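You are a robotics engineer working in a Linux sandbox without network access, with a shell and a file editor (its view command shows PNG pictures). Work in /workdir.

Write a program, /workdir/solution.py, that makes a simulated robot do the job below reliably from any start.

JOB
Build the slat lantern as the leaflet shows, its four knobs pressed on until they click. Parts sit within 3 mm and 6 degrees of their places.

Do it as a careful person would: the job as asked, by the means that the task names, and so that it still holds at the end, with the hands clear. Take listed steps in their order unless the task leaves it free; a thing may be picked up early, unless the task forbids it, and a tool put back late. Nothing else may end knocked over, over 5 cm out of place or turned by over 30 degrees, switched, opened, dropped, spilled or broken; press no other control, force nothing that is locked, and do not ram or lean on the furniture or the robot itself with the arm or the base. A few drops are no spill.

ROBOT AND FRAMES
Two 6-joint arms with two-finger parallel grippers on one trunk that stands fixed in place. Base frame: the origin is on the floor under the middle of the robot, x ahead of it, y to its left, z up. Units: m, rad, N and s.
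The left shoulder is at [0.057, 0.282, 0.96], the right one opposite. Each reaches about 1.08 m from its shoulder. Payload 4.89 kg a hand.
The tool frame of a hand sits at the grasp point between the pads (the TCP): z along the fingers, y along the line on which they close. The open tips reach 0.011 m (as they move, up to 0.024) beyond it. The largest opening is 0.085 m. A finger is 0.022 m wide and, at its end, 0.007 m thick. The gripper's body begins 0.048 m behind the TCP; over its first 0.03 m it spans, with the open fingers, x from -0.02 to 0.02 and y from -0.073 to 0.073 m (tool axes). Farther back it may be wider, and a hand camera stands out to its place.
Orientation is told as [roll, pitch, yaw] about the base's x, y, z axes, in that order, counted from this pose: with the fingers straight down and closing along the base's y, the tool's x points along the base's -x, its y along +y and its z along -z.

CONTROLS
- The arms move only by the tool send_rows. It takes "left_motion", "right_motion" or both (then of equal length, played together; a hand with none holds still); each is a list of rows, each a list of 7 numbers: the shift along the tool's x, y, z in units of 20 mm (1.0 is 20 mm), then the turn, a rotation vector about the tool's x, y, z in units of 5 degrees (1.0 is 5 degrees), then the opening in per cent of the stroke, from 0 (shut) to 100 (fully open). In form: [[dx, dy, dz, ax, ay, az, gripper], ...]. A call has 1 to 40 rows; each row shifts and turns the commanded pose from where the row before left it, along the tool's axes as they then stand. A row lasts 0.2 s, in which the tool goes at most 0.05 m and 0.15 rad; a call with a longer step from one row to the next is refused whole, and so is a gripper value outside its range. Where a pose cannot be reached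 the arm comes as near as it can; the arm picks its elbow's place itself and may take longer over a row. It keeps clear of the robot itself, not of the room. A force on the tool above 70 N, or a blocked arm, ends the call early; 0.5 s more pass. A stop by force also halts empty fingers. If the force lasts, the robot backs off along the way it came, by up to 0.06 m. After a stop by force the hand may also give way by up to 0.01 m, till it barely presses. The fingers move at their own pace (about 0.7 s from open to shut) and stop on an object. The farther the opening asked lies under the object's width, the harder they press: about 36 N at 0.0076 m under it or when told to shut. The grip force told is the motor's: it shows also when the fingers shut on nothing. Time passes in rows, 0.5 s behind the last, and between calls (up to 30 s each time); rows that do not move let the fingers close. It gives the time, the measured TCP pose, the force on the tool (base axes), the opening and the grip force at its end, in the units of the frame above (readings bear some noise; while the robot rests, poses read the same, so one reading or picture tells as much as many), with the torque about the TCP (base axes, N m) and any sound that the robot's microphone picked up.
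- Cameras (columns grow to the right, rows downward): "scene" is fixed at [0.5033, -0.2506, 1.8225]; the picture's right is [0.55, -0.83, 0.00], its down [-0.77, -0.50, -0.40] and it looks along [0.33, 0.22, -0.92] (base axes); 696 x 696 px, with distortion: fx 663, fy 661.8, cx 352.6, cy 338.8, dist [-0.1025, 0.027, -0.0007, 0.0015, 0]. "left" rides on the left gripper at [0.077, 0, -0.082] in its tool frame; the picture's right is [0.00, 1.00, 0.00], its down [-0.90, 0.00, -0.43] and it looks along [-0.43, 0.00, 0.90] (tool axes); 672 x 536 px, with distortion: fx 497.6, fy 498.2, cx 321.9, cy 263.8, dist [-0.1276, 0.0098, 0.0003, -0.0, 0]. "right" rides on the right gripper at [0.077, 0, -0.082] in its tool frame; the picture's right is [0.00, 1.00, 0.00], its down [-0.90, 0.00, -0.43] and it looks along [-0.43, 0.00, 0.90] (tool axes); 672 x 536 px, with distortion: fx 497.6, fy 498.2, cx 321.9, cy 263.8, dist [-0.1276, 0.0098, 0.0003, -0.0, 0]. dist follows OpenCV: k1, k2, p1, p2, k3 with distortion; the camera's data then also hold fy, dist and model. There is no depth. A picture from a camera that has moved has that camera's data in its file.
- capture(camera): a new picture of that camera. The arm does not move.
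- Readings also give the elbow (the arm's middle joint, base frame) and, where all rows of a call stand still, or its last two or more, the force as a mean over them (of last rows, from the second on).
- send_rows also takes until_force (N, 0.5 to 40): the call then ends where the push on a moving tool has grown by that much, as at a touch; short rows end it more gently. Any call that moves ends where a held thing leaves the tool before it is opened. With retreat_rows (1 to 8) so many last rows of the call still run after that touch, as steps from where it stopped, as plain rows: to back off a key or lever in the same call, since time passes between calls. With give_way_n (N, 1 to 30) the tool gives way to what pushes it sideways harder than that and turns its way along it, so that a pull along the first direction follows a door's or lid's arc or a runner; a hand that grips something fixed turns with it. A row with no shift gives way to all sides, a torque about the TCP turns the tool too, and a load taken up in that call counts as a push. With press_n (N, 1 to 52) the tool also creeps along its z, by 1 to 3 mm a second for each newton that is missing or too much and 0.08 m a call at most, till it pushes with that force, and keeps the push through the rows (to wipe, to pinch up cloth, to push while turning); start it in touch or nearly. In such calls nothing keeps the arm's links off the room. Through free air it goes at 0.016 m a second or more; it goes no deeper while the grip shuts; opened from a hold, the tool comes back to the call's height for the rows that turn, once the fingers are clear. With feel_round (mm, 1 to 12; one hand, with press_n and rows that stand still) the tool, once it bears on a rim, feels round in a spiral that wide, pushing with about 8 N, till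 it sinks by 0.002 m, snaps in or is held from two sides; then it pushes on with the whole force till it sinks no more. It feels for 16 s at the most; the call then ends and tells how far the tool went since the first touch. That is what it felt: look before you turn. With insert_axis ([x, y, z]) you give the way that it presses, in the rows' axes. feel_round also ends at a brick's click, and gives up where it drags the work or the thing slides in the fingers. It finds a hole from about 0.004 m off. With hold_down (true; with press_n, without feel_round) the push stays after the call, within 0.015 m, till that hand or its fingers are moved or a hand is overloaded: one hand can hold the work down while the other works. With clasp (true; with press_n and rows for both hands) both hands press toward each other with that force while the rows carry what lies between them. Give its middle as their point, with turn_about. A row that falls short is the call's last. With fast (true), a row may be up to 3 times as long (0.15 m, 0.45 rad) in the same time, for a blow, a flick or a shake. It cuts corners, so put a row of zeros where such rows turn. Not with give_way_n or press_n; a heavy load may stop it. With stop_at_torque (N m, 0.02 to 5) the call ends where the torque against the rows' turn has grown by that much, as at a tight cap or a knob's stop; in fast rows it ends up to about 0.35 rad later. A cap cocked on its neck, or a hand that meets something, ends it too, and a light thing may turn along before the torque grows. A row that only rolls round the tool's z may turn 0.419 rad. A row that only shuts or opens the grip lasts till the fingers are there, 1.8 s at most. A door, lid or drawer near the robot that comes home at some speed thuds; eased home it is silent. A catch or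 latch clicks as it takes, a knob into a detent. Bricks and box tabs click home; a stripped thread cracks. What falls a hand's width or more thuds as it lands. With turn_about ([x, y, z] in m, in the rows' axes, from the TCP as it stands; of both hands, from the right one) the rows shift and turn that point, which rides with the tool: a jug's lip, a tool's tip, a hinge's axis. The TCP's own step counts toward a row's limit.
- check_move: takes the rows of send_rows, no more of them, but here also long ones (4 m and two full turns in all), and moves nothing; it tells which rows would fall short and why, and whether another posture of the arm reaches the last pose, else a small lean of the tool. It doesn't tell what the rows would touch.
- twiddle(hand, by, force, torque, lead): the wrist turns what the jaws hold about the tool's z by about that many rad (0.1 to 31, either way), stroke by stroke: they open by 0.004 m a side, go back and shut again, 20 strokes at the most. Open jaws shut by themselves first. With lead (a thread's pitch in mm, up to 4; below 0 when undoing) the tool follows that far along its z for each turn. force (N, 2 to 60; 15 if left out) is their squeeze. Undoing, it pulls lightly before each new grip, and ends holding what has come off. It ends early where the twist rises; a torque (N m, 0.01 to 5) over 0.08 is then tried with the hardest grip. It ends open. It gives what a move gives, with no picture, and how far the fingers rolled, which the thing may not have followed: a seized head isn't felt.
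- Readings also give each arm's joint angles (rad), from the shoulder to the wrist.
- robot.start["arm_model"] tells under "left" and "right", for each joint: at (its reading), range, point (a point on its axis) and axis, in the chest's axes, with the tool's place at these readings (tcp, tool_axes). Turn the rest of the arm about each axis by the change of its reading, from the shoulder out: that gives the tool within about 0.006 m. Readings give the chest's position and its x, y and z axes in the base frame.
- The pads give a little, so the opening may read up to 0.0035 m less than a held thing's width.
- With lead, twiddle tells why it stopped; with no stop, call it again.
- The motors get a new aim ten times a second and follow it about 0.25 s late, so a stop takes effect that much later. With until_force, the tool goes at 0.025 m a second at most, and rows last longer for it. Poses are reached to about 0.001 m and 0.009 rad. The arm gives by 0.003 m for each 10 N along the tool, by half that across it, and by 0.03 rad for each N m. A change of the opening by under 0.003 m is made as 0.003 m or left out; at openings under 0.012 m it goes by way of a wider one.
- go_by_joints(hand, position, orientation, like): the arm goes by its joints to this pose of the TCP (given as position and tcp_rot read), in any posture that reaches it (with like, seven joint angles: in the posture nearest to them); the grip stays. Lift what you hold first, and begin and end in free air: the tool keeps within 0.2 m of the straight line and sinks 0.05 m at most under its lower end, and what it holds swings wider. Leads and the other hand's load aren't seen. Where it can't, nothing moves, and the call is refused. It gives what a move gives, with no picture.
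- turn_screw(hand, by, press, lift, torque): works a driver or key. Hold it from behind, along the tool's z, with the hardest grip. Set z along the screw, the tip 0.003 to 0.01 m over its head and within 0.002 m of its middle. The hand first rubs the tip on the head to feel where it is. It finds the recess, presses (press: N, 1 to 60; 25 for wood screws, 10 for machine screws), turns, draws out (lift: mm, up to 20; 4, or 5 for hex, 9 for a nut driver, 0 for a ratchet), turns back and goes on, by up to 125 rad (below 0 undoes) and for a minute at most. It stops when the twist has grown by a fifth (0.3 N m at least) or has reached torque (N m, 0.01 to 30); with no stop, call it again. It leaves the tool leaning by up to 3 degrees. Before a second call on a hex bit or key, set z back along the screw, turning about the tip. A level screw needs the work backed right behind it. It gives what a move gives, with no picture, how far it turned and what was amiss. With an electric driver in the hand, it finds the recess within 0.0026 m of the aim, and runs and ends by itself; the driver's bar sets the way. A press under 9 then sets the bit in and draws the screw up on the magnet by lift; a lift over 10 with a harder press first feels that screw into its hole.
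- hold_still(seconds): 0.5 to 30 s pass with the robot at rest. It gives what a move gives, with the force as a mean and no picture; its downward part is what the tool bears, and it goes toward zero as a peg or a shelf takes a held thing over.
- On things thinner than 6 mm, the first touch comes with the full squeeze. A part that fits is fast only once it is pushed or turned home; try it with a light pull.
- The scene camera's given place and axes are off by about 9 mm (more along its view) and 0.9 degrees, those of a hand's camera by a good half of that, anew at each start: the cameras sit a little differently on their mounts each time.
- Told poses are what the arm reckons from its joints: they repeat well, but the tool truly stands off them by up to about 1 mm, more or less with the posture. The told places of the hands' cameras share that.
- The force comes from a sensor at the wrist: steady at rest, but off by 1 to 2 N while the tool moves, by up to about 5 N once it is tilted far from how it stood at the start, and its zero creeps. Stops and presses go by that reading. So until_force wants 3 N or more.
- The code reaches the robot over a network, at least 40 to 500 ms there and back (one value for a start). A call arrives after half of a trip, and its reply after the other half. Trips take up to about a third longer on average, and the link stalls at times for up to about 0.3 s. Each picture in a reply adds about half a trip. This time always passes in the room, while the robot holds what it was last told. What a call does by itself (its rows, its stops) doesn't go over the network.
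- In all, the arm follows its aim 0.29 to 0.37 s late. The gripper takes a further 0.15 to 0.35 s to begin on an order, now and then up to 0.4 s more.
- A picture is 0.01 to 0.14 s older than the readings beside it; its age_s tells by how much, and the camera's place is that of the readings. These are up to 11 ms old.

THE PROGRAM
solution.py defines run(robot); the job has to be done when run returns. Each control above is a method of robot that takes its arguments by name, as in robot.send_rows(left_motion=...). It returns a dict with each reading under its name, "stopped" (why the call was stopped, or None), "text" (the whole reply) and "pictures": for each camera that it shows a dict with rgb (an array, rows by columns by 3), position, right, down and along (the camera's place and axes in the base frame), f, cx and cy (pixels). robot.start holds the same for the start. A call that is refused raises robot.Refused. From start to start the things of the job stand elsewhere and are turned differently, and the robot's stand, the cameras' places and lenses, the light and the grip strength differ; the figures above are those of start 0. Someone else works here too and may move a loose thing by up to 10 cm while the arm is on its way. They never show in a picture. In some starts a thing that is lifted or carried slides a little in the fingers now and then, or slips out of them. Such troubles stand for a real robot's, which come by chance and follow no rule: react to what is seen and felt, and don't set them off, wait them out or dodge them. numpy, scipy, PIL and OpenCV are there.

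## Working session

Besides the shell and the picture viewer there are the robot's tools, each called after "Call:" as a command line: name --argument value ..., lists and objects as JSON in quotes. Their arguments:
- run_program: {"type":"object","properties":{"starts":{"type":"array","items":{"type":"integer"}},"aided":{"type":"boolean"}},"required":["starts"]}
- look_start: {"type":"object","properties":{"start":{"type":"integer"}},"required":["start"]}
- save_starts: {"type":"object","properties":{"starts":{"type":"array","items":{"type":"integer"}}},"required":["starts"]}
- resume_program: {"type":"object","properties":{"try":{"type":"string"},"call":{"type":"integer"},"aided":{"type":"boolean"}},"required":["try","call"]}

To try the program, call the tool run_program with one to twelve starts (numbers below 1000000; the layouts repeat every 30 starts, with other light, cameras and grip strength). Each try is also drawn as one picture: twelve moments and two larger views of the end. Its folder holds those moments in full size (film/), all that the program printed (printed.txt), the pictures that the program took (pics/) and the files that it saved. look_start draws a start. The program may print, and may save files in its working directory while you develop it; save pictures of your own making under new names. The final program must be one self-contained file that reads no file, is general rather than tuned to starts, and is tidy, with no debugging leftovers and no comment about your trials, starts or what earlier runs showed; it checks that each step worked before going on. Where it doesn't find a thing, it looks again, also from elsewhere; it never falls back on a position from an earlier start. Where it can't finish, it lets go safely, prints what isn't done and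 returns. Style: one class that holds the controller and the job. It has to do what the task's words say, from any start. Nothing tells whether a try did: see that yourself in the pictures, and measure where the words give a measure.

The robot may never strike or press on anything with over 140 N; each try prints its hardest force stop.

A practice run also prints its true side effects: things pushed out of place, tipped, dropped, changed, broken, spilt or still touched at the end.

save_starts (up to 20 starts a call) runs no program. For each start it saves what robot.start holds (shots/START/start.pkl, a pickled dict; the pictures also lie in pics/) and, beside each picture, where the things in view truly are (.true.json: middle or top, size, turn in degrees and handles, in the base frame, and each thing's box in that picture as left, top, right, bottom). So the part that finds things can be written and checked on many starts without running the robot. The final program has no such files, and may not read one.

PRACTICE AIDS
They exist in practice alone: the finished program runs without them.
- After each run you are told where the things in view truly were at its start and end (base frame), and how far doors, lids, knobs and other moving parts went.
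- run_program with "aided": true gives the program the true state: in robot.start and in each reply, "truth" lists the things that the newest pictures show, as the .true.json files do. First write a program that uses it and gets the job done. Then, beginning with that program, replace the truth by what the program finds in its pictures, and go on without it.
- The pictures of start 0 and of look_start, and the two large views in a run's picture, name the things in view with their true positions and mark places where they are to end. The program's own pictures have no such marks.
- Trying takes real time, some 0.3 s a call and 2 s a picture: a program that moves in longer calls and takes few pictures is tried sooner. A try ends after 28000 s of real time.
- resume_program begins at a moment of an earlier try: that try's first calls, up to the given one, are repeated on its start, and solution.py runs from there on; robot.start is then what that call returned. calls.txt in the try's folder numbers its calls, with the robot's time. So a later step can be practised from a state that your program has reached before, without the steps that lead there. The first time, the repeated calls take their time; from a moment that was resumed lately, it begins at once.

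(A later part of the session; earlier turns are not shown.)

```bash
cd /workdir/dev; sed -n 420,977p p6_job.py
```

```text
    @staticmethod
    def entry(part, place):
        """How high over its seat a part begins to go straight down; a slat begins above the pins."""
        return place.depth + (PIN + 6 * MM if family(part) == "slat" else HOVER)

    def spare_places(self, part, keep_off=(), rest=UPRIGHT):
        """Free seats on the table where a part can wait: easy ones for the left and the right arm in turn."""
        lo, hi = top_of(self.table)
        xs, ys = np.arange(lo[0] + 0.05, 0.9, 0.02), np.arange(lo[1] + 0.15, hi[1] - 0.1, 0.02)
        points = lattice(xs, ys, [TABLE_TOP + 0.01])
        size = norm(apply(rest, part.shape.balls[:, :3])[:, :2]).max()
        room = distances(solids_of([*self.without(part), *keep_off]), points).min(0) - size
        common = 0.5 * norm(points - spot(part.pose)) + np.where(room < 0.035, np.inf, 5 * np.maximum(0.08 - room, 0))
        tools = np.array([shift(*point) @ DOWN for point in points])
        costs = [common + 3 * np.maximum(posture(arm, tools).stretch - 0.7, 0) for arm in self.arms]
        poses = []
        for cost in costs * 4:
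            if np.isfinite(cost.min()):
                point = points[cost.argmin()]
                poses.append(shift(*point[:2], TABLE_TOP) @ rest)
                cost[norm(points - point) < 0.05] = np.inf
        return [seat("a spare place", pose.copy, 0) for pose in poses]

    def rack_places(self, part, rests):
        """The free seats in the rack of a post or slat."""
        rack, *others = self.group_of(self.named(f"{family(part)} rack")[0])
        places = [place @ rest for place in STOCK[rack.name][1] for rest in rests
                  if all(other is part or norm(spot(other.pose) - spot(rack.pose @ place)) > 0.015 for other in others)]
        return [seat("its rack", lambda place=place: rack.pose @ place, self.depth_of(part), rack) for place in places]

    # ------------------------------------------------------------ taking and placing

    def reach_for(self, arm, thing, grip, start):
        """Brings the open fingers round a thing. Tells whether it was where it was thought to be."""
        arm.opening = grip.opening
        expected = thing.pose
        self.travel(arm, within_reach(arm, [thing.pose @ start @ grip.pose @ shift(z=-BACK_OFF)])[0])
        for stage, distance in enumerate((25 * MM, 0, 0)):
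            views = [self.look(arm)]
            if not self.refresh(thing, views) or thing.on and not self.refine(thing, views):
                self.glide(arm, raised(arm.tool, BACK_OFF if stage else 0))
                self.seek(arm, thing)
                return False
            moved = norm(spot(thing.pose) - spot(expected)) + 0.1 * angle_between(thing.pose, expected)
            if moved > (6 * MM if stage else 16 * MM):
                self.glide(arm, arm.tool @ shift(z=-BACK_OFF if stage else 0))
                return False
            expected = thing.pose
            goal = thing.pose @ start @ grip.pose @ shift(z=-distance)
            if stage == 0:
                self.glide(arm, goal @ shift(z=-0.02))
            if self.glide(arm, goal, 0.005, force=TOUCH + 2 if stage < 2 else None):
                self.back_off(arm)
                raise RuntimeError(f"the fingers met something on the way to the {thing.name}")
        return True

    def shut_on(self, arm, part, grip):
        self.set_opening(arm, 0)
        if abs(arm.width - grip.width) > 4 * MM:
            self.set_opening(arm, grip.opening)
            self.back_off(arm)
            raise RuntimeError(f"the fingers missed the {part.name}")

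    def take(self, way, part):
        """Lifts a part. Tells whether it was in its place. If it slides in the fingers, it is put down again."""
        arm = way.arm
        if not self.reach_for(arm, part, way.grip, way.start):
            return False
        self.shut_on(arm, part, way.grip)
        lift, pose = self.depth_of(part) + HOVER, part.pose
        arm.load, arm.pinch, arm.grip, part.on = part, way.grip, inv(pose @ way.start) @ arm.tool, None
        self.glide(arm, raised(arm.tool, lift), 0.006)
        seen = self.fit_load(arm, [focused(self.look(arm), part)], SMALL_SLIPS, 0.47)
        slid, turned = norm(spot(arm.grip) - spot(way.grip.pose)), angle_between(arm.grip, way.grip.pose)
        if seen and slid < 5 * MM and turned < 5 * DEG:
            return True
        self.glide(arm, raised(arm.tool, -lift), 0.003, TOUCH)
        self.let_go(arm, pose, None)
        self.slipped = True
        raise RuntimeError(f"the {part.name} has slid in the fingers")

    def let_go(self, arm, pose, support):
        part, arm.load = arm.load, None
        part.pose, part.on = pose, support
        self.set_opening(arm, arm.pinch.opening)
        self.back_off(arm)

    def check_seat(self, place, view):
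        """Fits what a seat is in. Tells whether that is still there."""
        seen = not place.on or self.refresh(place.on, [view])
        for guide in place.guides if seen else ():
            self.refine(guide, [view])
        return seen

    def put(self, way):
        """Carries the held part to its seat, feels its way in, and lets go."""
        arm, place, part = way.arm, way.seat, way.arm.load
        entry, mouth = self.entry(part, place), place.depth + 3 * MM

        def tool_at(height, offset=(0, 0)):
            return shift(*offset, height) @ place.pose() @ way.way @ arm.grip

        self.travel(arm, tool_at(entry))
        sought = False
        for offset in SEARCH:
            view = self.look(arm)
            self.check_load(arm, view)
            if not (self.check_seat(place, view) or sought):
                sought = True
                self.seek(arm, place.on)
                self.travel(arm, tool_at(entry))
                continue
            self.steer(arm, tool_at(entry, offset), spot(inv(arm.grip)))
            if not self.glide(arm, tool_at(mouth, offset), 0.004, TOUCH):
                self.check_seat(place, self.look(arm))
                self.steer(arm, tool_at(mouth, offset), spot(inv(arm.grip)))
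                if self.lower(arm, place):
                    break
            self.glide(arm, raised(arm.tool, tool_at(entry)[2, 3] - arm.tool[2, 3]), 0.004)
        else:
            raise RuntimeError(f"the {part.name} won't go into {place.title}")
        self.let_go(arm, place.pose() @ way.way, place.on)

    def lower(self, arm, place):
        """Lowers the held part into its seat, as far as the hand has room. Tells whether it went in."""
        def height():
            return arm.load.pose[2, 3] - place.pose()[2, 3]

        def meets(level, step):
            return height() - level > MM and self.glide(arm, raised(arm.tool, level - height()), step, TOUCH)

        end = -3 * MM
        if place.fall:
            ends = np.arange(place.fall, end, -2 * MM)
            tools = [raised(arm.tool, level - height()) for level in ends]
            free = clearance(arm, tools, hand_balls(arm, arm.pinch.opening), self.obstacles(arm.load)) > 3.5 * MM
            end = ends[max(0, free.cumprod().sum() - 1)]
        if not meets(max(place.depth - 5 * MM, end), 0.002):
            if meets(max(end, 4 * MM), 0.005):
                meets(max(end, 4 * MM), 0.004)
            meets(end, 0.002)
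        on_end = family(arm.load) == "slat" and fallen(arm.load)    # its length below the fingers is hard to see
        return height() < max(end, 0) + np.clip(0.35 * place.depth, 2.2 * MM, 8 * MM) + on_end * 3 * MM

    def carry(self, part, seats):
        """One go at bringing a part to one of these seats, or else back. Tells whether it got there."""
        way = self.plan(part, seats)
        if way is None:
            self.bring_nearer(part)
            return False
        back = Record(arm=way.arm, seat=self.seat_under(part), way=way.start)
        self.slipped = False
        try:
            if not self.take(way, part):
                return False
            self.put(way)
        except RuntimeError as trouble:
            held = way.arm.load
            if held:
                self.put(back)
            if not self.slipped:
                if held:
                    self.locate(way.arm, part, [back])
                if not part.on:
                    self.missed.append(way)
                raise
            print(trouble)
        else:
            if self.sits(way.arm, part):
                return True
        return self.locate(way.arm, part, [back, way]) is way

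    def seat_under(self, part):
        """The place where a part stands, as a seat."""
        support = part.on or Record(pose=UPRIGHT)
        place = inv(support.pose) @ part.pose
        return seat("its old place", lambda: support.pose @ place, self.depth_of(part), part.on)

    def sits(self, arm, part):
        """Looks, from up to three sides, whether a part stands where it was put."""
        group = self.group_of(part)
        top = max(map(top_height, group))
        share = 0.3 if part.on is self.base and part.name != "knob" else 0.8
        point = np.r_[(1 - share) * spot(group[0].pose)[:2] + share * spot(part.pose)[:2], top - 0.024]
        views = []
        for aside in (0, 60, -60):
            views.append(self.peer(arm, point, 0.1, aside * DEG))
            seen, trial = self.refresh(part, views), altered(part)
            if part.on:
                seen = self.refit(trial, views, self.without(part), (1.5, 1.5, 2, 1, 1, 2))
            if seen and norm((spot(trial.pose) - spot(part.pose)) * (1, 1, 0.6)) < 2.5 * MM:
                for thing in group:
                    if thing is part or family(thing) == "post":
                        self.refine(thing, views)
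                return True
        return False

    def put_right(self, part):
        """Takes a fallen or hemmed-in part one step on: upright, onto its end, to lie handier, or to more room."""
        quarters = [turn(Z, k * 90 * DEG) for k in range(4 if family(part) == "post" else 1)]
        stands = [self.rack_places(part, quarters) if family(part) in ("post", "slat") else self.spare_places(part)]
        if family(part) == "slat":
            stands.append(self.rack_places(part, [ON_END]))
        seats = next((seats for seats in stands if self.plan(part, seats)), None)
        pose, limit = part.pose, np.inf
        for yaw in range(0, 360, 45) if not seats and fallen(part) and family(part) in LYING else ():
            rest = turn(Z, yaw * DEG) @ LYING[family(part)]
            for place in self.spare_places(part, rest=rest)[:4]:
                choice = [seat(place.title, (place.pose() @ quarter).copy, 0) for quarter in quarters]
                first, part.pose = self.plan(part, choice), place.pose()
                second, part.pose = first and self.plan(part, stands[-1]), pose
                if second and first.cost + second.cost < limit:
                    seats, limit = choice, first.cost + second.cost
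        if not seats:
            self.free(part)
        elif self.carry(part, seats) and family(part) == "post" and part.on:
            self.read_grooves(self.right, [part])

    def touch_for(self, part, point):
        """The easiest way to bring the shut fingertips to a point at a part: an arm and a tool pose, or None."""
        poses = np.array([shift(*point) @ turn(Z, yaw * DEG) for yaw in range(0, 360, 15)])
        ways = [(way[0] + grip.cost, arm, poses[way[1]] @ grip.pose)
                for grip in GRIPS["fingertips"] for arm in self.arms
                if (way := easiest(arm, grip, poses, HOVER, *self.surroundings(part, None)))]
        return min(ways, key=lambda way: way[0])[1:] if ways else None

    def best_nudge(self, part):
        """The untried move that leaves a part easiest to grip, or else with more room and nearer; or None."""
        solids, moves = solids_of(self.without(part)), []
        lift, around = self.depth_of(part) + HOVER, self.surroundings(part, None)
        for move in nudges(part, solids, self.table):
            if any(norm(move.point - old.point) < 0.012 and unit(move.stroke) @ unit(old.stroke) > 0.8
                   for old in self.nudged):
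                continue
            poses = same_poses(part, shift(*move.offset) @ part.pose)
            costs = [way[0] + grip.cost for grip in grips_for(part) for arm in self.arms
                     if (way := easiest(arm, grip, poses, lift, *around, 4))]
            reach = min(norm((spot(poses[0]) - arm.shoulder)[:2]) for arm in self.arms)
            move.handy = bool(costs)
            move.cost = min(costs + [6]) - 100 * move.gain + 10 * norm(move.offset) + 20 * max(0, reach - 0.85)
            moves.append(move)
        for move in sorted(moves, key=lambda move: move.cost):
            move.arm, move.tool = self.touch_for(part, move.point) or (None, None)
            if move.arm:
                tools = np.array([shift(*share * move.stroke) @ move.tool for share in np.linspace(0, 1, 12)])
                room = clearance(move.arm, tools, hand_balls(move.arm, 0), solids).min()
                if np.isfinite(strain(move.arm, tools)).all() and room > 1.5 * MM:
                    return move
        return None

    def move_neighbour(self, part):
        """Moves a rack, or a thing in a rack, away from a part that it hems in. Tells whether there was one to move."""
        balls = carried_balls(part.pose, part.shape)
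        close = [thing for thing in self.without(part) if gap(solids_of([thing]), balls[:, :3], balls[:, 3]) < 0.025]
        for rack in close:
            if rack.name == "post rack" or rack.name == "slat rack" and len(self.group_of(rack)) > 1:
                apart = rack.pose[1, 3] - self.base.pose[1, 3]
                wanted = np.sign(apart) * np.clip(0.28 - abs(apart), 0, 0.07) * Y
                offset = self.best_offset(rack, lambda offset: 3 * norm(offset - wanted), [part])
                if norm(offset) > 0.015:
                    self.draw(rack, offset)
                    return True
        for thing in close:
            if thing.on and thing.on.name in STOCK:
                places = [place for place in self.rack_places(thing, [UPRIGHT])
                          if norm(spot(place.pose()) - balls[:, :3].mean(0)) > 0.09]
                if self.plan(thing, places):
                    self.bring(thing, lambda: places)
                    return True
        return False

    def free(self, part):
        """Takes a part that can't be gripped one step toward a grip, and finds it again."""
        move = self.best_nudge(part)
        leaning = abs(np.sin(2 * lean(part.pose))) > 0.2
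        if (leaning or not (move and move.handy)) and self.move_neighbour(part):
            arm = self.arm_near(part)
        elif move:
            arm = move.arm
            self.nudge(move)
            self.review(part)
        else:
            raise RuntimeError(f"the {part.name} can't be taken up")
        self.locate(arm, part)

    def nudge(self, move):
        arm, tool = move.arm, move.tool
        self.nudged.append(move)
        arm.opening = 0
        self.travel(arm, raised(tool, 0.035))
        touched = self.glide(arm, raised(tool, -8 * MM if move.drawn else 0), 0.003, TOUCH)
        if touched and move.drawn:
            shares = np.r_[np.zeros(6), np.linspace(0, 1, 8 + int(norm(move.stroke) / 0.006))]
            self.send(arm, [shift(*share * move.stroke) @ arm.tool for share in shares], press_n=1.5 * TOUCH)
        elif not touched:
            self.glide(arm, shift(*move.stroke) @ tool, 0.004, force=2 * TOUCH)
        self.glide(arm, raised(arm.tool, BACK_OFF))

    def bring(self, part, seats):
        """Brings a part to one of the seats that seats() gives."""
        def step():
            if part.lost:
                self.locate(self.arm_near(part), part)
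            return self.put_right(part) if fallen(part) else self.carry(part, seats())

        self.persist(step, f"the {part.name} could not be placed")

    # ------------------------------------------------------------ making room

    def set_aside(self, part, keep_off=()):
        if not self.plan(part, self.spare_places(part, keep_off)):
            raise RuntimeError(f"the {part.name} is out of reach")
        self.bring(part, lambda: self.spare_places(part, keep_off))

    def bring_nearer(self, part):
        """Makes a part easier to get at: draws its rack nearer, or puts it down at a better place."""
        if not part.on:
            return self.put_right(part)
        rack = part.on
        offset = self.rack_offset(rack) if rack.name in STOCK else np.zeros(3)
        if norm(offset) < 0.012:
            raise RuntimeError(f"the {part.name} is out of reach")
        self.draw(rack, offset)

    def draw(self, rack, offset):
        self.drawn[rack.name] = self.drawn[rack.name] + offset
        self.slide(rack, offset)

    def rack_offset(self, rack):
        """The slide that brings all in a rack within reach of the arm on its side."""
        arm = self.left if rack.name == "slat rack" else self.right
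        tools = np.array([raised(thing.pose @ GRIPS[family(thing)][0].pose, 0.03) for thing in self.group_of(rack)[1:]])
        return self.best_offset(rack, lambda offset: overreach(arm, shift(*offset) @ tools, 0.785))

    def best_offset(self, root, penalty, keep_off=()):
        """The free slide of a base or rack that is least in length and penalty together."""
        group = self.group_of(root)
        solids = solids_of([thing for thing in self.without(*group) if thing.name not in ROUND] + list(keep_off))
        balls = carried_balls(root.pose, root.shape)
        rim = apply(inv(self.table.pose), balls[:, :3])[:, 0] - balls[:, 3]
        offsets = lattice(np.arange(-0.25, 0.001, 0.01), np.arange(-0.12, 0.121, 0.01), [0])
        offsets = offsets[offsets[:, 0] + rim.min() > min(rim.min(), 0.005) - 1e-4]
        costs = np.array([norm(offset) + penalty(offset) for offset in offsets])
        least = min(gap(solids, balls[:, :3], balls[:, 3]) - MM, 8 * MM)
        best, limit = np.zeros(3), np.inf
        for cost, offset in sorted(zip(costs, offsets), key=lambda entry: entry[0]):
            if cost >= limit:
                break
            gaps = [gap(solids, balls[:, :3] + share * offset, balls[:, 3]) for share in (1, 0.75, 0.5, 0.25)]
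            cost += 2 * (ROOMY - gaps[0])
            if min(gaps) > least and cost < limit:
                best, limit = offset, cost
        return best

    def slide(self, root, offset, keep_off=()):
        """Slides the base or a rack over the table, after clearing its way."""
        goal = spot(root.pose) + offset
        if norm(offset) < 0.012:
            return
        swept = trail(root, offset)
        for thing in self.without():
            balls = carried_balls(thing.pose, thing.shape)
            if thing.name in ROUND and not thing.on and gap(solids_of(swept), balls[:, :3], balls[:, 3]) < 12 * MM:
                self.set_aside(thing, [*swept, *keep_off])
        self.persist(lambda: self.shove(root, goal), f"the {root.name} won't slide")

    def shove(self, root, goal):
        """One go at sliding the base by its recess, or a rack by a grip. Tells whether it is at the goal."""
        handle, way = self.handle_for(root, (goal - spot(root.pose)) * (1, 1, 0))
        arm = way.arm
        if not self.reach_for(arm, handle, way.grip, way.start):
            return False
        offset = (goal - spot(root.pose)) * (1, 1, 0)
        play = unit(offset) * (16 if root is self.base else 1) * MM
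        try:
            if root is self.base:
                self.glide(arm, raised(arm.tool, -4 * MM), 0.001, TOUCH)
                self.glide(arm, raised(arm.tool, 0.5 * MM))
            else:
                self.shut_on(arm, handle, way.grip)
            before = spot(arm.tool)
            self.glide(arm, shift(*offset + play) @ arm.tool, 0.005, force=25)
            self.shift_group(self.group_of(root), shift(*(spot(arm.tool) - before - play) * (1, 1, 0)) @ root.pose)
            self.glide(arm, shift(*-play / 2) @ arm.tool, 0.005)
        finally:
            self.set_opening(arm, way.grip.opening)
            self.back_off(arm)
        if not self.refresh(root, [self.peer(arm, spot(handle.pose), 0.2)]):
            self.seek(arm, root)
        return norm((goal - spot(root.pose))[:2]) < 0.015

    def handle_for(self, root, offset):
        """What to hold for a slide, and how."""
        group = self.group_of(root)
        best, limit = None, np.inf
        for handle in group[1:] if root.name == "slat rack" else group:
            floor = solids_of([self.table])
            solids = solids_of(self.without(handle, root))
            poses = same_poses(handle, handle.pose)
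            for grip, arm in itertools.product(GRIPS[family(handle)], self.arms):
                ends = shift(*offset * 1.1) @ poses @ grip.pose
                fits = np.isfinite(strain(arm, ends))
                if fits.any():
                    room = clearance(arm, ends[fits], hand_balls(arm, grip.opening), self.obstacles(*group))
                    fits[fits] = room > 8 * MM
                start = fits.any() and easiest(arm, grip, poses[fits], 0, floor, solids, limit - grip.cost)
                if start:
                    limit = grip.cost + start[0]
                    best = handle, Record(arm=arm, grip=grip, start=inv(handle.pose) @ poses[fits][start[1]])
        if best is None:
            raise RuntimeError(f"the {root.name} is out of reach")
        return best

    def make_room(self):
        """Slides the base to where both arms reach over it, and fetches the knobs that the lantern would hide."""
        def out_of_reach(offset):
            pose = shift(*offset) @ self.base.pose
            corners = np.array([pose @ shift(*corner * MM, 0.18) @ DOWN for corner in SOCKETS])
            sides = np.array([pose @ turn(Z, k * 90 * DEG) @ shift(55 * MM, 0, 0.22) @ DOWN for k in range(4)])
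            return max(overreach(self.right, corners, 0.775), overreach(self.left, sides, 0.775))

        rack, = self.named("slat rack")
        lane = trail(rack, self.rack_offset(rack))
        offset = self.best_offset(self.base, out_of_reach, lane)
        bulk = shape([box((-75, 75), (-75, 75), (0, 210))], ball=0.04)
        lantern = Record(name="lantern", shape=bulk, pose=shift(*offset) @ self.base.pose, on=None)
        self.slide(self.base, offset, [lantern, *lane])
        lantern.pose = self.base.pose
        for knob in self.named("knob"):
            present, self.things = self.things, [lantern, *[thing for thing in self.things if not thing.on]]
            later = self.plan(knob, self.spare_places(knob))
            self.things = present
            if not (later and later.cost < 2.5) and self.plan(knob, self.spare_places(knob)):
                self.set_aside(knob, [lantern, *lane])

    # ------------------------------------------------------------ the steps of the leaflet

    def post_seats(self, quarter=0):
        """The sockets: back left, back right, front left, front right. The door is on the base's -x side."""
        def socket(title, x, y, yaw):
            place = turn(Z, quarter * 90 * DEG) @ shift(x * MM, y * MM, BASE_TOP) @ turn(Z, yaw * DEG)
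            return seat(f"the {title} socket", lambda: self.base.pose @ place, TENON, self.base)

        return [socket("back left", 55, 55, 180), socket("back right", 55, -55, 90),
                socket("front left", -55, 55, 0), socket("front right", -55, -55, 0)]

    def choose_door(self):
        """Chooses the door's side and each post's socket so that all are easy to reach; gives the posts by socket."""
        pairs = [sorted(self.named(name), key=lambda post: post.pose[0, 3]) for name in ("corner post", "door post")]
        choices = []
        for quarter in range(4):
            seats = self.post_seats(quarter)
            total, order = 0.2 * -np.cos(heading(self.base.pose) + quarter * 90 * DEG), []
            for pair, sockets in zip(pairs, (seats[:2], seats[2:])):
                costs = np.array([[getattr(self.plan(post, [socket]), "cost", 10) for post in pair]
                                  for socket in sockets])
                crossed = np.trace(costs[::-1]) < np.trace(costs)
                total += min(np.trace(costs), np.trace(costs[::-1]))
                order += pair[::-1] if crossed else pair
            choices.append((total, quarter, order))
        _, quarter, posts = min(choices)
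        self.base.pose = self.base.pose @ turn(Z, quarter * 90 * DEG)
        return posts

    def slat_seat(self, title, posts, layer):
        def pose():
            mouths = []
            for post, other in (posts, posts[::-1]):
                toward = np.round(unit(apply(inv(post.pose), spot(other.pose))))
                mouths.append(apply(post.pose, toward * 9 * MM + POST_TOP * Z))
            middle, along = np.mean(mouths, 0), mouths[1] - mouths[0]
            foot = self.base.pose[2, 3] + BASE_TOP + layer * SLAT_HEIGHT
            return shift(*middle[:2], foot) @ turn(Z, np.arctan2(along[1], along[0]))

        depth = POST_TOP - layer * SLAT_HEIGHT
        return seat(f"the {title} grooves", pose, depth, self.base, posts, fall=0.024 if layer == 0 else 0)

    def install(self, part, place):
        self.bring(part, lambda: [place])
        self.left_to_do.remove(part.name)
        print(f"{part.name}: in {place.title}")

    def put_back(self, rack):
        """Slides a rack back by as much as it was drawn."""
        offset, self.drawn[rack.name] = self.drawn[rack.name], np.zeros(3)
        self.slide(rack, -offset)

    def press(self, knob, place):
        """Presses a knob with the shut fingers, harder and harder. Tells whether it has clicked."""
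        arm, tool = self.touch_for(knob, spot(knob.pose) + KNOB_HEIGHT * Z) or (None, None)
        if not arm:
            raise RuntimeError("the knob is out of reach")
        touch = inv(knob.pose) @ tool
        arm.opening = 0
        self.travel(arm, raised(knob.pose @ touch, 0.03))
        views = [self.look(arm)]
        if not self.refresh(knob, views):
            self.seek(arm, self.base)
            return False
        self.refit(knob, views, self.without(knob), (1, 1, 4, 0.5, 0.5, 0))
        self.steer(arm, raised(knob.pose @ touch, 0.014), np.zeros(3))
        if self.glide(arm, raised(arm.tool, -0.024), 0.002, TOUCH):
            for force in (12, 22, 32, 42, 52):
                if not self.clicked:
                    self.send(arm, [arm.tool] * 6, press_n=force)
        self.back_off(arm)
        if not (self.clicked or self.sits(arm, knob) or self.locate(arm, knob, [Record(seat=place, way=UPRIGHT)])):
            self.bring(knob, lambda: [place])
        return self.clicked

    def build(self):
        self.survey()
        self.make_room()
        base, dish, candle, frame = (self.named(name)[0] for name in ("base", "dish", "candle", "frame"))
        post_rack, slat_rack = (self.named(name)[0] for name in STOCK)
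        self.install(dish, seat("the recess", lambda: raised(base.pose, BASE_TOP - RECESS_DEPTH), RECESS_DEPTH, base))
        self.install(candle, seat("the dish", lambda: moved_to(base.pose, spot(dish.pose) + DISH_FLOOR * Z),
                                  16 * MM, base, [dish]))
        posts = self.choose_door()
        for post, socket in sorted(zip(posts, self.post_seats()), key=lambda pair: (pair[0].name, pair[0].pose[0, 3])):
            self.install(post, socket)
        self.put_back(post_rack)
        for layer, paint in enumerate(LAYERS):
            slats = sorted(self.named(f"{paint} slat"), key=lambda slat: -slat.pose[0, 3])
            for slat, title, (a, b) in zip(slats, ("left", "back", "right"), ((2, 0), (0, 1), (3, 1))):
                if len(self.group_of(slat_rack)) == 2:
                    self.put_back(slat_rack)
                self.install(slat, self.slat_seat(title, (posts[a], posts[b]), layer))
        on_posts = shift(z=BASE_TOP + POST_TOP) @ turn(Z, 90 * DEG)
        self.install(frame, seat("its place over the pins", lambda: base.pose @ on_posts, PIN, base))
        for knob, hole in zip(self.named("knob"), SOCKETS):
            place = seat("its place on a pin", lambda: frame.pose @ shift(*hole * MM, FRAME_TOP),
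                         PIN - FRAME_TOP, base, [frame])
            self.clicked = False
            self.install(knob, place)
            self.persist(lambda: self.press(knob, place), "the knob doesn't click")
            self.left_to_do.remove("knob's click")
        self.put_back(post_rack)

    def clear(self, arm):
        """Sets down what a hand still holds, and takes the arm back."""
        if arm.load:
            self.glide(arm, raised(arm.tool, TABLE_TOP - arm.tool[2, 3]), 0.005, TOUCH)
            self.let_go(arm, arm.load.pose, None)
        self.travel(arm, arm.rest)

    def work(self):
        for step in (self.build, lambda: self.clear(self.left), lambda: self.clear(self.right)):
            try:
                step()
            except Exception as trouble:
                print(f"Stopped: {trouble}")
        print("Not done: " + ", ".join(self.left_to_do) if self.left_to_do else "The lantern is built.")


def run(robot):
    LanternBuilder(robot).work()
```

```bash
cd /workdir; ls runs | tail -5; ls runs/036* | head -30; cat dev/mk.sh; cat dev/hook.py
```

```text
036_start150
036_start151
036_start152
036_start153
036_start154
runs/036_start136:
calls.txt
film
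film.png
pics
printed.txt
solution.py

runs/036_start144:
calls.txt
film
film.png
pics
printed.txt
solution.py

runs/036_start145:
calls.txt
film
film.png
pics
printed.txt
solution.py

runs/036_start146:
calls.txt
film
film.png
pics
printed.txt
#!/bin/bash
cd /workdir/dev
if [ "$1" = final ]; then cat p[1-9]_*.py > ../solution.py; else cat p[1-9]_*.py hook.py > ../solution.py; fi
python -m py_compile ../solution.py && wc -l ../solution.py


# ================================================================ DEV HOOK
import pickle, time, traceback, sys
class _Spy:
    def __init__(s, robot):
        s.r = robot; s.start = robot.start; s.Refused = robot.Refused; s.n = 0; s.t = 0; s.f = open("trace.txt", "w"); s.npic = 0; s.b = None; s.states = []; s.moves = []
    def note(s, *a):
        print(*a, file=s.f, flush=True)
    def __getattr__(s, name):
        fn = getattr(s.r, name)
        def call(**kw):
            s.n += 1
            stack = "/".join(f.name for f in traceback.extract_stack()[:-1] if f.name not in ("run", "work", "build", "send", "<module>", "persist", "<lambda>", "<listcomp>", "g") and "solution" in f.filename)
            try:
                rep = fn(**kw)
            except Exception as e:
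                s.note(s.n, name, stack, "EXC", repr(e)[:300]); raise
            if name == "capture":
                s.npic += 1
                b = s.b; arm = b.left if kw["camera"] == "left" else b.right if kw["camera"] == "right" else b.left
                p = rep["pictures"][kw["camera"]]
                s.states.append(dict(n=s.n, stack=stack, cam=kw["camera"], tool=arm.tool.copy(), width=arm.width, mount=arm.mount.pose.copy(),
                                     pic={k: v for k, v in p.items() if k != "rgb"}, png=cv2.imencode(".png", p["rgb"])[1].tobytes(), before=s.snap()))
                s.note(s.n, "LOOK#%d" % (len(s.states) - 1), kw["camera"], stack)
            else:
                h = "left" if "left_motion" in kw or kw.get("hand") == "left" else "right"
                rows = kw.get(h + "_motion", [])
                s.t = rep["t"]
                s.moves.append((s.n, stack, h, getattr(s.b, h).tool.copy(), kw, {k: v for k, v in rep.items() if k != "pictures"}))
                extra = {k: v for k, v in kw.items() if "motion" not in k}
                s.note(s.n, "t%.0f" % rep["t"], h[0].upper(), stack, "rows", len(rows), extra or "", "p", np.round(np.array(rep[h + "_position"]) * 1e3, 1).tolist(),
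                       "F", np.round(rep[h + "_contact_force"], 1).tolist(), "w %.1f" % (rep[h + "_grip_width"] * 1e3), ("TOUCH" if "as much as was asked" in rep["stopped"] else rep["stopped"]) if rep["stopped"] else "",
                       {k: v for k, v in rep.items() if not k.startswith(("left_", "right_", "chest")) and k not in ("t", "text", "pictures", "stopped", "truth") and "allow" not in k} or "")
                if "press_n" in kw or rep["stopped"] and "until_force" not in kw: s.note("    TEXT", repr(rep["text"][:400]), repr(rep["text"][-300:]))
            return rep
        return call
    def snap(s):
        b = s.b
        return [(t.name, t.pose.copy(), next((i for i, o in enumerate(b.things) if o is t.on), None)) for t in b.things] + ([("table", b.table.pose, None)] if b.table else [])
def run(robot):
    global fit, print
    spy = _Spy(robot)
    b = spy.b = LanternBuilder(spy)
    fit0 = fit
    import builtins
    def print(*a, **k):
        if k: return builtins.print(*a, **k)
        spy.note("PRINT", *a)
        if ": in " not in str(a[0]): builtins.print("t%.0f" % spy.t, *a)
    def wrap(name, show):
        f = getattr(b, name)
        def g(*a, **k):
            th = next((x for x in a if hasattr(x, "shape") and hasattr(x, "name")), None) or getattr(a[0], "load", None)
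            p0 = th.pose.copy(); _LAST.clear()
            try:
                return f(*a, **k)
            finally:
                d = twist_of(inv(shift(*spot(p0))) @ th.pose @ inv(p0) @ shift(*spot(p0)))
                spy.note("    ", name, th.name, "d", np.round(d[:3] * 1e3, 2).tolist(), np.round(d[3:] / DEG, 2).tolist(), "sup", " ".join(_LAST))
                if spy.states: spy.states[-1]["after"] = spy.snap()
        setattr(b, name, g)
    _LAST = []
    fa0 = find_anyhow
    def fa(part, *a):
        p = fa0(part, *a); spy.note("     FOUND", part.name, None if p is None else (np.round(spot(p) * 1e3, 1).tolist(), "z", np.round(p[:3, 2], 2).tolist(), "x", np.round(p[:3, 0], 2).tolist()), max(_LAST[-60:] or [""])); return p
    globals()["find_anyhow"] = fa
    take0 = b.take
    def take(way, part):
        t = part.pose @ way.start @ way.grip.pose; e = way.seat.pose() @ way.way @ way.grip.pose
        spy.note("     TAKE", part.name, way.arm.name, "w%.0f" % (way.grip.width * 1e3), "tilt %.0f->%.0f" % (lean(t) / DEG, lean(e) / DEG), way.seat.title, "cost %.1f" % way.cost); return take0(way, part)
    b.take = take
    def fit(*a, **k):
        out = fit0(*a, **k); _LAST.append("%.2f/%d" % (out[0].support, out[0].seen)); return out
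    wrap("refit", 1); wrap("fit_load", 1)
    if "scenario" in globals(): scenario(b, spy)
    build0 = b.build
    def build():
        try: build0()
        except Exception:
            spy.note(traceback.format_exc()[-600:]); print("CRASH", [f.name for f in traceback.extract_tb(sys.exc_info()[2])][-6:])
            for c in ("left", "right"): spy.capture(camera=c)
            raise
    b.build = build
    try:
        b.work()
    except Exception:
        try:
            for c in ("left", "right"): spy.capture(camera=c)
            robot.capture(camera="scene")
        except Exception as e: spy.note(repr(e))
        spy.note(traceback.format_exc()[-400:]); print("CRASH", [f.name for f in traceback.extract_tb(sys.exc_info()[2])][-6:], repr(sys.exc_info()[1]))
    finally:
        if spy.states: spy.states[-1]["after"] = spy.snap()
        pickle.dump(spy.states, open("states.pkl", "wb")); pickle.dump(spy.moves, open("moves.pkl", "wb"))
        builtins.print("end t%.0f calls %d pics %d cpu %.0f" % (spy.t, spy.n, spy.npic, time.process_time()))
```

```bash
cd /workdir/dev; cat p4_search.py
```

```text
# ---------------------------------------------------------------- finding things

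# Middle and spread of log(red / green), log(blue / green) and log(green), against the table's grey.
PAINTS = {
    "grey": ((0, 0, -0.1), (0.012, 0.012, 0.11)),
    "paper": ((0.005, -0.005, 0.38), (0.02, 0.02, 0.07)),
    "glare": ((-0.01, -0.02, 0.42), (0.02, 0.028, 0.05)),
    "white": ((0.03, -0.045, 0.1), (0.012, 0.012, 0.17)),
    "wax": ((0.04, -0.13, 0.2), (0.02, 0.025, 0.13)),
    "walnut": ((0.32, -0.23, -0.8), (0.05, 0.07, 0.22)),
    "beech": ((0.24, -0.33, -0.2), (0.03, 0.05, 0.17)),
    "brass": ((0.33, -0.85, -0.35), (0.08, 0.17, 0.3)),
    "red": ((0.8, -0.11, -1.0), (0.11, 0.06, 0.35)),
    "yellow": ((0.24, -0.95, -0.3), (0.05, 0.15, 0.3)),
    "teal": ((-0.8, 0.05, -0.45), (0.17, 0.05, 0.35)),
}


def paints_of(view):
    """For each paint, how much each pixel looks like it (0 to 1)."""
    if view.paints is None:
        tone = np.log(cv2.GaussianBlur(view.rgb, (0, 0), 1.0) + 8)
        tone[..., ::2] -= tone[..., 1:2]
        tone = tone[..., (0, 2, 1)]
        pixels = pixels_of(view, lattice(np.arange(0.68, 0.97, 0.01), np.arange(-0.6, 0.6, 0.01), [TABLE_TOP]))
        columns, rows = pixels[in_picture(view, pixels, 2)].T.astype(int)
        for patch in (tone[rows, columns], tone[::8, ::8].reshape(-1, 3)):
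            patch = patch[((patch > (-0.35, -0.17, 4.5)) & (patch < (0.19, 0.35, np.inf))).all(1)]
            if len(patch) > 40:
                tone = tone - np.median(patch, 0)
                break
        brightest = np.inf, np.inf, max(tone[..., 2].max(), 0.15)
        paints = view.paints = {}
        for paint, (middle, spread) in PAINTS.items():
            off = norm((tone - np.minimum(middle, brightest)) / spread)
            paints[paint] = (1 / (1 + (off / 2.8) ** 8)).astype(np.float32)
        paints["any post"] = paints["white"] + paints["walnut"]
        paints["any slat"] = sum(paints[paint] for paint in LAYERS)
        for pale in ("white", "wax"):
            paints[pale] = np.maximum(paints[pale], paints["glare"] - paints["grey"])
    return view.paints


def focused(view, part):
    """A view of a held part. It stresses the level edges, which move if the part slips, and a slat's own paint."""
    heed = view.heed
    if family(part) == "slat":
        heed = cv2.dilate(paints_of(view)[part.shape.paints[0]], np.ones((7, 7), np.uint8))
    return altered(view, heed=heed, edges=view.edges * heed[..., None] ** 2, upright_weight=0.15)


def unexplained(view, known):
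    """The pixels that show neither the fingers nor a thing that is known already."""
    paints = paints_of(view)
    free = np.ones(view.rgb.shape[:2], np.float32)
    for thing in [view.gripper, *known]:
        cover = np.zeros(free.shape, np.uint8)
        for pose, half in zip(thing.shape.solids.pose, thing.shape.solids.half):
            corners = apply(inv(camera_of(view)) @ thing.pose @ pose, lattice(*np.outer(half, (-1, 0, 1))))
            corners = corners[corners[:, 2] > 0.6 * norm(corners)]
            if len(corners) > 2:
                cv2.fillConvexPoly(cover, cv2.convexHull(project(view, corners).astype(np.int32)), 1)
        own = set(thing.shape.paints) - {None}
        if own and "paper" not in own:
            cover *= sum(paints[paint] for paint in own) > 0.2
        free *= 1 - cv2.dilate(cover, np.ones((5, 5), np.uint8))
    return free


def likeness(thing, views, others):
    """The share of a thing's visible bulk that shows its paint, and the share that is visible."""
    points = apply(thing.pose, thing.shape.balls[:, :3])
    hits = seen = 0
    for view in views:
        pixels = pixels_of(view, points)
        ok = in_picture(view, pixels, 2)
        blockers = solids_of([t for t in [view.gripper, *others] if t is not thing])
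        ok[ok] = ~hidden(blockers, spot(camera_of(view)), points[ok], MM)
        for paint in set(thing.shape.paints) - {None}:
            mine = ok & (thing.shape.ball_paints == paint)
            if mine.any():
                hits += sample(paints_of(view)[paint], pixels[None, mine]).sum()
                seen += mine.sum()
    return hits / max(seen, 1), seen / len(points)


def guesses(form, rests, views, known, floor, region):
    """Poses on a level floor at which the colours that are not yet explained suit a shape."""
    size = norm(np.ptp(form.balls[:, :3], axis=0)) / 2 + form.balls[:, 3].max()
    cell = np.clip(size / 18, 3 * MM, 8 * MM)
    pad = int((size * 2 + 0.03) / cell)
    xs, ys = (np.arange(lo - pad * cell, hi + pad * cell, cell) for lo, hi in zip(*region))
    free = [unexplained(view, known) for view in views]

    @functools.cache
    def evidence(paint, level, inside):
        points = np.dstack([*np.meshgrid(xs, ys, indexing="ij"), np.full((len(xs), len(ys)), floor + level * 2 * cell)])
        total = 0
        for view, mask in zip(views, free):
            pixels, paints = pixels_of(view, points), paints_of(view)
            field = paints[paint] - 0.7 * paints["grey"] if inside else -0.5 * paints[paint]
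            total = total + sample(field * mask, pixels) * in_picture(view, pixels, 1)
        return total.astype(np.float32)

    found = []
    for rest, first, last in rests:
        painted = np.flatnonzero(form.ball_paints != "None")
        painted = np.random.default_rng(0).permutation(painted)[:100]
        points = apply(rest, form.balls[painted, :3])
        ring = lattice(*[np.linspace(-size - 0.02, size + 0.02, 31)] * 2, [0])
        apart = distances(solids_of([Record(shape=form, pose=rest)]), ring + 6 * MM * Z).min(0)
        ring = ring[(apart > 6 * MM) & (apart < 8 * MM + size / 8)]
        ring = ring[::max(1, len(ring) // 30)]
        probes = [(p, str(paint), True, 1 / len(points)) for p, paint in zip(points, form.ball_paints[painted])]
        probes += [(p, form.paints[0], False, 1 / len(ring)) for p in ring]
        yaws = np.linspace(first, last, max(1, int((last - first) * DEG * size / cell / 2)), endpoint=False) * DEG
        for half in np.array_split(yaws, 2 if last - first > 180 else 1):
            scores = np.zeros((len(half), len(xs) - 2 * pad, len(ys) - 2 * pad), np.float32)
            for score, yaw in zip(scores, half):
                for point, paint, inside, weight in probes:
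                    i, j = pad + np.round(apply(turn(Z, yaw), point)[:2] / cell).astype(int)
                    layer = evidence(paint, round(point[2] / cell / 2), inside)
                    score += np.float32(weight) * layer[i:i + score.shape[0], j:j + score.shape[1]]
            for _ in range(4):
                k, i, j = np.unravel_index(scores.argmax(), scores.shape)
                found.append((scores[k, i, j], shift(xs[i + pad], ys[j + pad], floor) @ turn(Z, half[k]) @ rest))
                near = int(min(0.6 * size, 0.02) / cell) + 2
                scores[:, max(0, i - near):i + near, max(0, j - near):j + near] = -1
    found.sort(key=lambda entry: -entry[0])
    return [pose for score, pose in found if score > max(0.1, 0.6 * found[0][0])][:12]


def settle(thing, views, others, spread, rough=True):
    """Fits one thing to the views and gives the share of its edges that they bear out."""
    spread = np.array(spread, float)
    if thing.name in ROUND and not fallen(thing):
        spread[5] = 0
    for share in (1, 0.4) if rough else ():
        align(job_for(thing, views, spread * share * (1, 1, 0, 0, 0, 1)), others)
    job, = fit([job_for(thing, views, spread)], others)
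    return job.support if job.seen > 15 else 0


def settle_turned(thing, views, others, spread):
    """As settle, for a post or the frame: each is nearly the same after a quarter turn about its axis."""
    quarters = 2 if thing.name == "frame" else 4
    options = [altered(thing, pose=thing.pose @ turn(Z, k * 90 * DEG)) for k in range(quarters)]
    supports = [settle(option, views, others, spread, rough=False) for option in options]
    thing.pose = options[int(np.argmax(supports))].pose
    return max(supports)


def frame_paper(leaflet, views):
    """Moves the leaflet to where it has paper just within its rim and none just beyond."""
    rim = leaflet.shape.edges[::2]
    outward = rim[:, :3] - rim[:, :3].mean(0)
    outward = unit(outward - (outward * rim[:, 3:6]).sum(1, keepdims=True) * rim[:, 3:6])
    free = [unexplained(view, []) for view in views]
    for scale in (1, 0.3):
        steps = np.linspace(-scale, scale, 15)
        poses = np.array([shift(0.05 * x, 0.07 * y) @ leaflet.pose @ turn(Z, 10 * DEG * a)
                          for x, y, a in lattice(steps, steps, steps)])
        score = 0
        for view, mask in zip(views, free):
            inner, outer = (pixels_of(view, apply(poses, rim[:, :3] + side * 8 * MM * scale * outward))
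                            for side in (-1, 1))
            seen = in_picture(view, inner, 1) * in_picture(view, outer, 1) * sample(mask, inner) * sample(mask, outer)
            paper = paints_of(view)["paper"]
            score = score + ((sample(paper, inner) - sample(paper, outer)) * seen).sum(1)
        leaflet.pose = poses[score.argmax()]


def blanks_in(name, pose):
    """Stand-ins for all that a rack holds at first; other things hold nothing."""
    blank, places = STOCK.get(name, (None, []))
    return [new_thing(blank, pose @ place) for place in places]


def find(name, views, known, region, floor=TABLE_TOP, form=None, rests=None):
    """The best match for a kind of thing that rests on a level floor within a region, or None."""
    form = form or merged([new_thing(name, UPRIGHT), *blanks_in(name, UPRIGHT)])
    best, merit = None, 0
    for pose in guesses(form, rests or KINDS[name].rests, views, known, floor, region):
        thing = Record(name=name, shape=form, pose=pose)
        if name == "leaflet":
            frame_paper(thing, views)
        support = settle(thing, views, known, (12, 12, 0.5, 0, 0, 9), rough=name != "leaflet")
        if name == "frame":
            support = settle_turned(thing, views, known, (2, 2, 0.5, 0, 0, 2))
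        like, _ = likeness(thing, views, known)
        overlap = -(distances(solids_of(known), apply(thing.pose, form.balls[:, :3])) - form.balls[:, 3]).min(initial=1)
        if support > 0.5 and like > 0.35 and overlap < 4 * MM and support * (1 + like) > merit:
            best, merit = new_thing(name, thing.pose), support * (1 + like)
    return best


def tumbled(name, views, known, region):
    """Poses, turned any way, in which a part fills the patches of its paint; they are bred from random ones."""
    form, random = KINDS[name].shape, np.random.default_rng(0)
    body = form.balls[form.ball_paints == form.paints[0]]
    lo, hi = (body[:, :3] - body[:, 3:]).min(0), (body[:, :3] + body[:, 3:]).max(0)
    half = (hi - lo) / 2
    probes = lattice(*[np.linspace(-0.9 * h, 0.9 * h, 2 + 2 * int(h / 0.016)) for h in half])
    if name in ROUND:
        probes[:, :2] = unit(probes[:, :2]) * np.abs(probes[:, :2]).max(1, keepdims=True)
    probes = probes[distances(form.solids, probes + (lo + hi) / 2).min(0) < MM]
    fields, rays = [], []
    for view in views:
        eye, ways = spot(camera_of(view)), sight_lines(view)
        mask = paints_of(view)[form.paints[0]] * unexplained(view, known)
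        if form.paints[0] == "walnut":      # the floor beyond the table looks the same
            ground = eye + ways * (TABLE_TOP - eye[2]) / np.minimum(ways[..., 2:], -1e-6)
            mask *= (ground[..., 0] > region[0][0]) & (np.abs(ground[..., 1]) < 0.66)
        fields.append(cv2.GaussianBlur(mask - 0.5 * paints_of(view)["grey"], (0, 0), 1.5))
        rays += [(eye, way) for way in random.choice(ways[mask > 0.6], 40)] if (mask > 0.6).sum() > 50 else []

    def evidence(points):
        pixels = [pixels_of(view, points) for view in views]
        return sum(sample(field, p) * in_picture(view, p, 1) for view, field, p in zip(views, fields, pixels))

    spans = *zip(*region), (TABLE_TOP + 0.003, TABLE_TOP + 0.19)
    cells = np.stack(np.meshgrid(*[np.arange(*span, 0.007) for span in spans]), -1)
    weights = np.maximum(evidence(cells.reshape(len(cells), -1, 3)).ravel().astype(float), 0.01) ** 8
    seeds = random.choice(cells.reshape(-1, 3), 3000, p=weights / weights.sum())
    eyes, ways = np.array(rays).reshape(-1, 2, 3).transpose(1, 0, 2)
    for _ in range(3 if rays else 0):
        turns = Rotation.random(len(seeds), random)
        middles = (seeds + random.normal(0, 0.012, seeds.shape)
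                   - (name == "frame") * turns.apply(random.choice(probes, len(seeds))))
        for scale in np.geomspace(1, 0.06, 14):
            axes = turns.as_matrix()
            points = middles[:, None] + probes @ axes.transpose(0, 2, 1)
            start, way = (eyes - middles[:, None]) @ axes, ways @ axes
            a, b = (-half - MM - start) / way, (half + MM - start) / way
            covered = (np.minimum(a, b).max(-1) < np.maximum(a, b).min(-1)).mean(1)
            sunk = np.maximum(TABLE_TOP - points[..., 2].min(1), 0)
            score = evidence(points).mean(1) / len(views) + covered - 50 * sunk
            best = np.argsort(-score)[np.arange(2000) % 100]
            fresh = scale * (np.arange(2000) >= 100)[:, None]
            middles = middles[best] + fresh * random.normal(0, 0.008, (2000, 3))
            turns = Rotation.from_rotvec(fresh * random.normal(0, 0.25, (2000, 3))) * turns[best]
        yield screw(np.r_[middles[0], turns[0].as_rotvec()]) @ shift(*-(lo + hi) / 2)


def floors(known, region):
    """The heights of the table and of the flat tops on it, each with its share of a region."""
    yield TABLE_TOP, region
    for thing in known:
        corners = apply(thing.pose, thing.shape.balls[:, :3])[:, :2]
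        lo, hi = np.maximum(region[0], corners.min(0) - 0.01), np.minimum(region[1], corners.max(0) + 0.01)
        if thing.name in ("base", "frame", *STOCK) and (hi - lo).min() > 0.02:
            yield thing.pose[2, 3] + 2 * thing.shape.solids.half[0, 2], (lo, hi)


def placings(part, views, known, region):
    """Poses worth trying for a part that has fallen: at rest on a level floor, and then leaning any way."""
    for (floor, area), rest in itertools.product(floors(known, region), KINDS[part.name].rests):
        found = find(part.name, views, known, area, floor, rests=[rest])
        yield from [found.pose] if found else []
    for pose in tumbled(part.name, views, known, region) if part.name != "knob" else ():
        ways = [pose if pose[2, 2] > 0 else flipped(part, pose)]
        middle = apply(pose, HEIGHTS[family(part)] / 2 * Z)
        if family(part) == "slat" and abs(pose[2, 1]) > 0.8:
            ways.insert(0, shift(*middle - 2.85 * MM * Z) @ turn(Z, heading(pose)) @ LYING["slat"])
        if family(part) == "post" and lean(pose) > 75 * DEG:
            ways.insert(0, shift(*middle - 12 * MM * Z) @ turn(Z, np.arctan2(pose[1, 2], pose[0, 2])) @ LYING["post"])
        if part.name == "frame" or family(part) != "slat" and lean(pose) > 40 * DEG:
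            ways += [flipped(part, way) for way in ways]
        quarters = {"post": 4, "frame": 2}.get(family(part), 1)
        yield from [way @ turn(Z, k * 90 * DEG) for way in ways for k in range(quarters)]


def find_anyhow(part, views, known, region, hints):
    """The pose of a part that may have fallen, or None. The hints are poses to try first."""
    def room(pose):
        balls = carried_balls(pose, part.shape)
        return min(gap(solids_of(known), balls[:, :3], balls[:, 3]), (balls[:, 2] - balls[:, 3]).min() - TABLE_TOP)

    def edges_borne_out(pose):
        job, = fit([job_for(new_thing(part.name, pose), views, (1, 1, 1, 1, 1, 1))], known)
        return job.seen * (job.support - 0.5)

    middle, extent = part.shape.balls[:, :3].mean(0), np.ptp(part.shape.balls[:, :3], axis=0)
    best, merit = None, 0.66 if part.name in ROUND else 0.55
    for count, pose in enumerate(itertools.chain(hints, placings(part, views, known, region))):
        trial = new_thing(part.name, pose)
        level = abs(np.sin(2 * lean(pose))) < 0.02 if KINDS[part.name].rests else np.abs(pose[2, :2]).max() > 0.9999
        if level and count >= len(hints) and room(pose) < -4 * MM:
            continue
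        turning = np.array([12, 12, 0]) if part.name in ROUND else np.where(extent > 0.9 * extent.max(), 12, 3)
        for share in (2.5, 1, 0.4)[part.name != "frame":]:
            spread = np.r_[[3 * share] * 3, (0 if level else min(share, 1)) * turning]
            align(job_for(trial, views, spread, trial.pose @ shift(*middle)), known)
        tipping = 0.2 if level else 4
        support = settle(trial, views, known, (3, 3, 3, tipping, tipping, 4), rough=False) + 0.05 * level
        if support > merit and room(trial.pose) < 6 * MM and likeness(trial, views, known)[0] > 0.25:
            best, merit = trial, support
        if merit > 0.85 and count < len(hints):
            break
    if best and part.name == "dish":    # it has the same outline either way up
        return max(best.pose, flipped(part, best.pose), key=edges_borne_out)
    return best and best.pose


def top_of(table):
    """The region of the table's top on which things may lie."""
    return spot(table.pose)[:2] + (0.01, -0.68), spot(table.pose)[:2] + (0.62, 0.68)


def find_table(views):
    """The table is the grey area; its near edge and its left end place it."""
    xs, ys = np.arange(0.45, 0.95, 0.005), np.arange(-0.4, 0.95, 0.005)
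    points = np.dstack([*np.meshgrid(xs, ys, indexing="ij"), np.full((len(xs), len(ys)), TABLE_TOP)])
    grey = 0
    for view in views:
        pixels, paints = pixels_of(view, points), paints_of(view)
        field = paints["grey"] + paints["paper"] - 0.4
        grey = grey + sample(field * unexplained(view, []), pixels) * in_picture(view, pixels, 1)
    covered = grey[::-1].cumsum(0)[::-1].cumsum(1)
    i, j = np.unravel_index(covered.argmax(), covered.shape)
    table = new_thing("table", shift(xs[i], ys[j] - 0.698, TABLE_TOP))
    return table if settle(table, views, [], (15, 25, 0, 0, 0, 3)) > 0.4 else None


def stock_of(rack, views, known):
    """The posts or slats that stand in a rack, told apart by their colours."""
    blanks = blanks_in(rack.name, rack.pose)
    stock = []
    for blank in blanks:
        others = known + [b for b in blanks if b is not blank]
        names = ("corner post", "door post") if rack.name == "post rack" else [f"{paint} slat" for paint in LAYERS]
        options = [new_thing(name, blank.pose, rack) for name in names]
        likes = [likeness(option, views, others)[0] for option in options]
        if max(likes) > 0.35:
            stock.append(options[int(np.argmax(likes))])
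    return stock


def notches(post, view, others):
    """For each side of a post's top, how much darker its middle is than its flanks; NaN where that is hidden."""
    spots = lattice((7.5, 8.7, 10), (-7.5, -6, -2, -1, 0, 1, 2, 6, 7.5), [POST_TOP / MM + 0.3]) * MM
    middle = np.abs(spots[:, 1]) < 3 * MM
    blockers = solids_of([post, view.gripper, *others])
    depths = np.full(4, np.nan)
    for side in range(4):
        points = apply(post.pose @ turn(Z, side * 90 * DEG), spots)
        pixels = pixels_of(view, points)
        ok = in_picture(view, pixels, 2) & ~hidden(blockers, spot(camera_of(view)), points + 0.5 * MM * Z, 0.5 * MM)
        tone = np.log(sample(view.rgb, pixels[None])[0].sum(1) + 10)
        if (ok & middle).sum() > 5 and (ok & ~middle).sum() > 3:
            depths[side] = np.median(tone[ok & ~middle]) - np.median(tone[ok & middle])
    return depths


def turn_by_grooves(post, views, others):
    """Turns a post in quarter turns till its grooves lie where the views show notches. Tells whether that is clear."""
    evidence = sum(np.nan_to_num(np.clip(notches(post, view, others), 0, 0.5) - 0.2) for view in views)
    scores = evidence + (post.name == "corner post") * np.roll(evidence, -1)
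    post.pose = post.pose @ turn(Z, scores.argmax() * 90 * DEG)
    return np.ptp(np.sort(scores)[-2:]) > 0.15
```

```bash
cd /workdir; for s in 145 147 151; do echo == $s; cat runs/036_start$s/printed.txt; done; cat dev/t80.py; cat dev/ed.py
```

```text
== 145
looking for the base
the base is not to be found
looking for the base
the base is not to be found
looking for the base
dish: in the recess
candle: in the dish
corner post: in the back right socket
corner post: in the back left socket
door post: in the front right socket
door post: in the front left socket
looking for the base
red slat: in the left grooves
red slat: in the back grooves
red slat: in the right grooves
yellow slat: in the left grooves
yellow slat: in the back grooves
yellow slat: in the right grooves
teal slat: in the left grooves
teal slat: in the back grooves
teal slat: in the right grooves
frame: in its place over the pins
knob: in its place on a pin
knob: in its place on a pin
knob: in its place on a pin
knob: in its place on a pin
The lantern is built.
== 147
dish: in the recess
candle: in the dish
corner post: in the back right socket
corner post: in the back left socket
door post: in the front right socket
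looking for the door post
the door post won't go into the front left socket
door post: in the front left socket
red slat: in the left grooves
red slat: in the back grooves
red slat: in the right grooves
yellow slat: in the left grooves
yellow slat: in the back grooves
yellow slat: in the right grooves
teal slat: in the left grooves
teal slat: in the back grooves
teal slat: in the right grooves
frame: in its place over the pins
knob: in its place on a pin
knob: in its place on a pin
knob: in its place on a pin
knob: in its place on a pin
The lantern is built.
== 151
the dish has slipped out of the fingers
looking for the dish
the dish is not to be found
looking for the dish
looking for the dish
looking for the dish
the dish is not to be found
looking for the dish
the dish is not to be found
looking for the dish
Stopped: the dish is not to be found
Not done: dish, candle, corner post, door post, corner post, door post, red slat, yellow slat, teal slat, red slat, yellow slat, teal slat, red slat, yellow slat, teal slat, frame, knob, knob's click, knob, knob's click, knob, knob's click, knob, knob's click
from dv import *
V=overviews(36,145); table=find_table(V); T=[]
for name in ["leaflet", "slat rack", "base", "frame", "post rack"]:
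    t=find(name,V,T,top_of(table),rests=KINDS[name].rests[:1]); T+=[t,*stock_of(t,V,T)]
K=[t for t in T if t.name!='base']
W=[picview(rundir(36,145)+'/pics/%03d_right.png'%n,V[2].mount) for n in (77,79,82)]
form=KINDS['base'].shape
for pose in guesses(form,KINDS['base'].rests,W,K,TABLE_TOP,top_of(table))[:2]:
    t=new_thing('base',pose); s=settle(t,W,K,(12,12,.5,0,0,9)); b=carried_balls(t.pose,form); print(ps(t.pose),s,likeness(t,W,K),'gap',gap(solids_of(K),b[:,:3],b[:,3]))
g=[t for t in T if 'slat' in t.name]; w=Record(name='slat rack',shape=merged(g),pose=g[0].pose); print(ps(w.pose),LanternBuilder.refit(w,W,[],ON_TABLE),ps(w.pose))
def sub(f,a,b):
    s=open(f).read(); assert s.count(a)==1,(f,a,s.count(a)); open(f,'w').write(s.replace(a,b))
def between(f,a,b,new):
    s=open(f).read(); assert s.count(a)==1,(f,a,s.count(a)); i=s.index(a); j=s.index(b,i+1); open(f,'w').write(s[:i]+new+s[j:])
J='/workdir/dev/p6_job.py'
```

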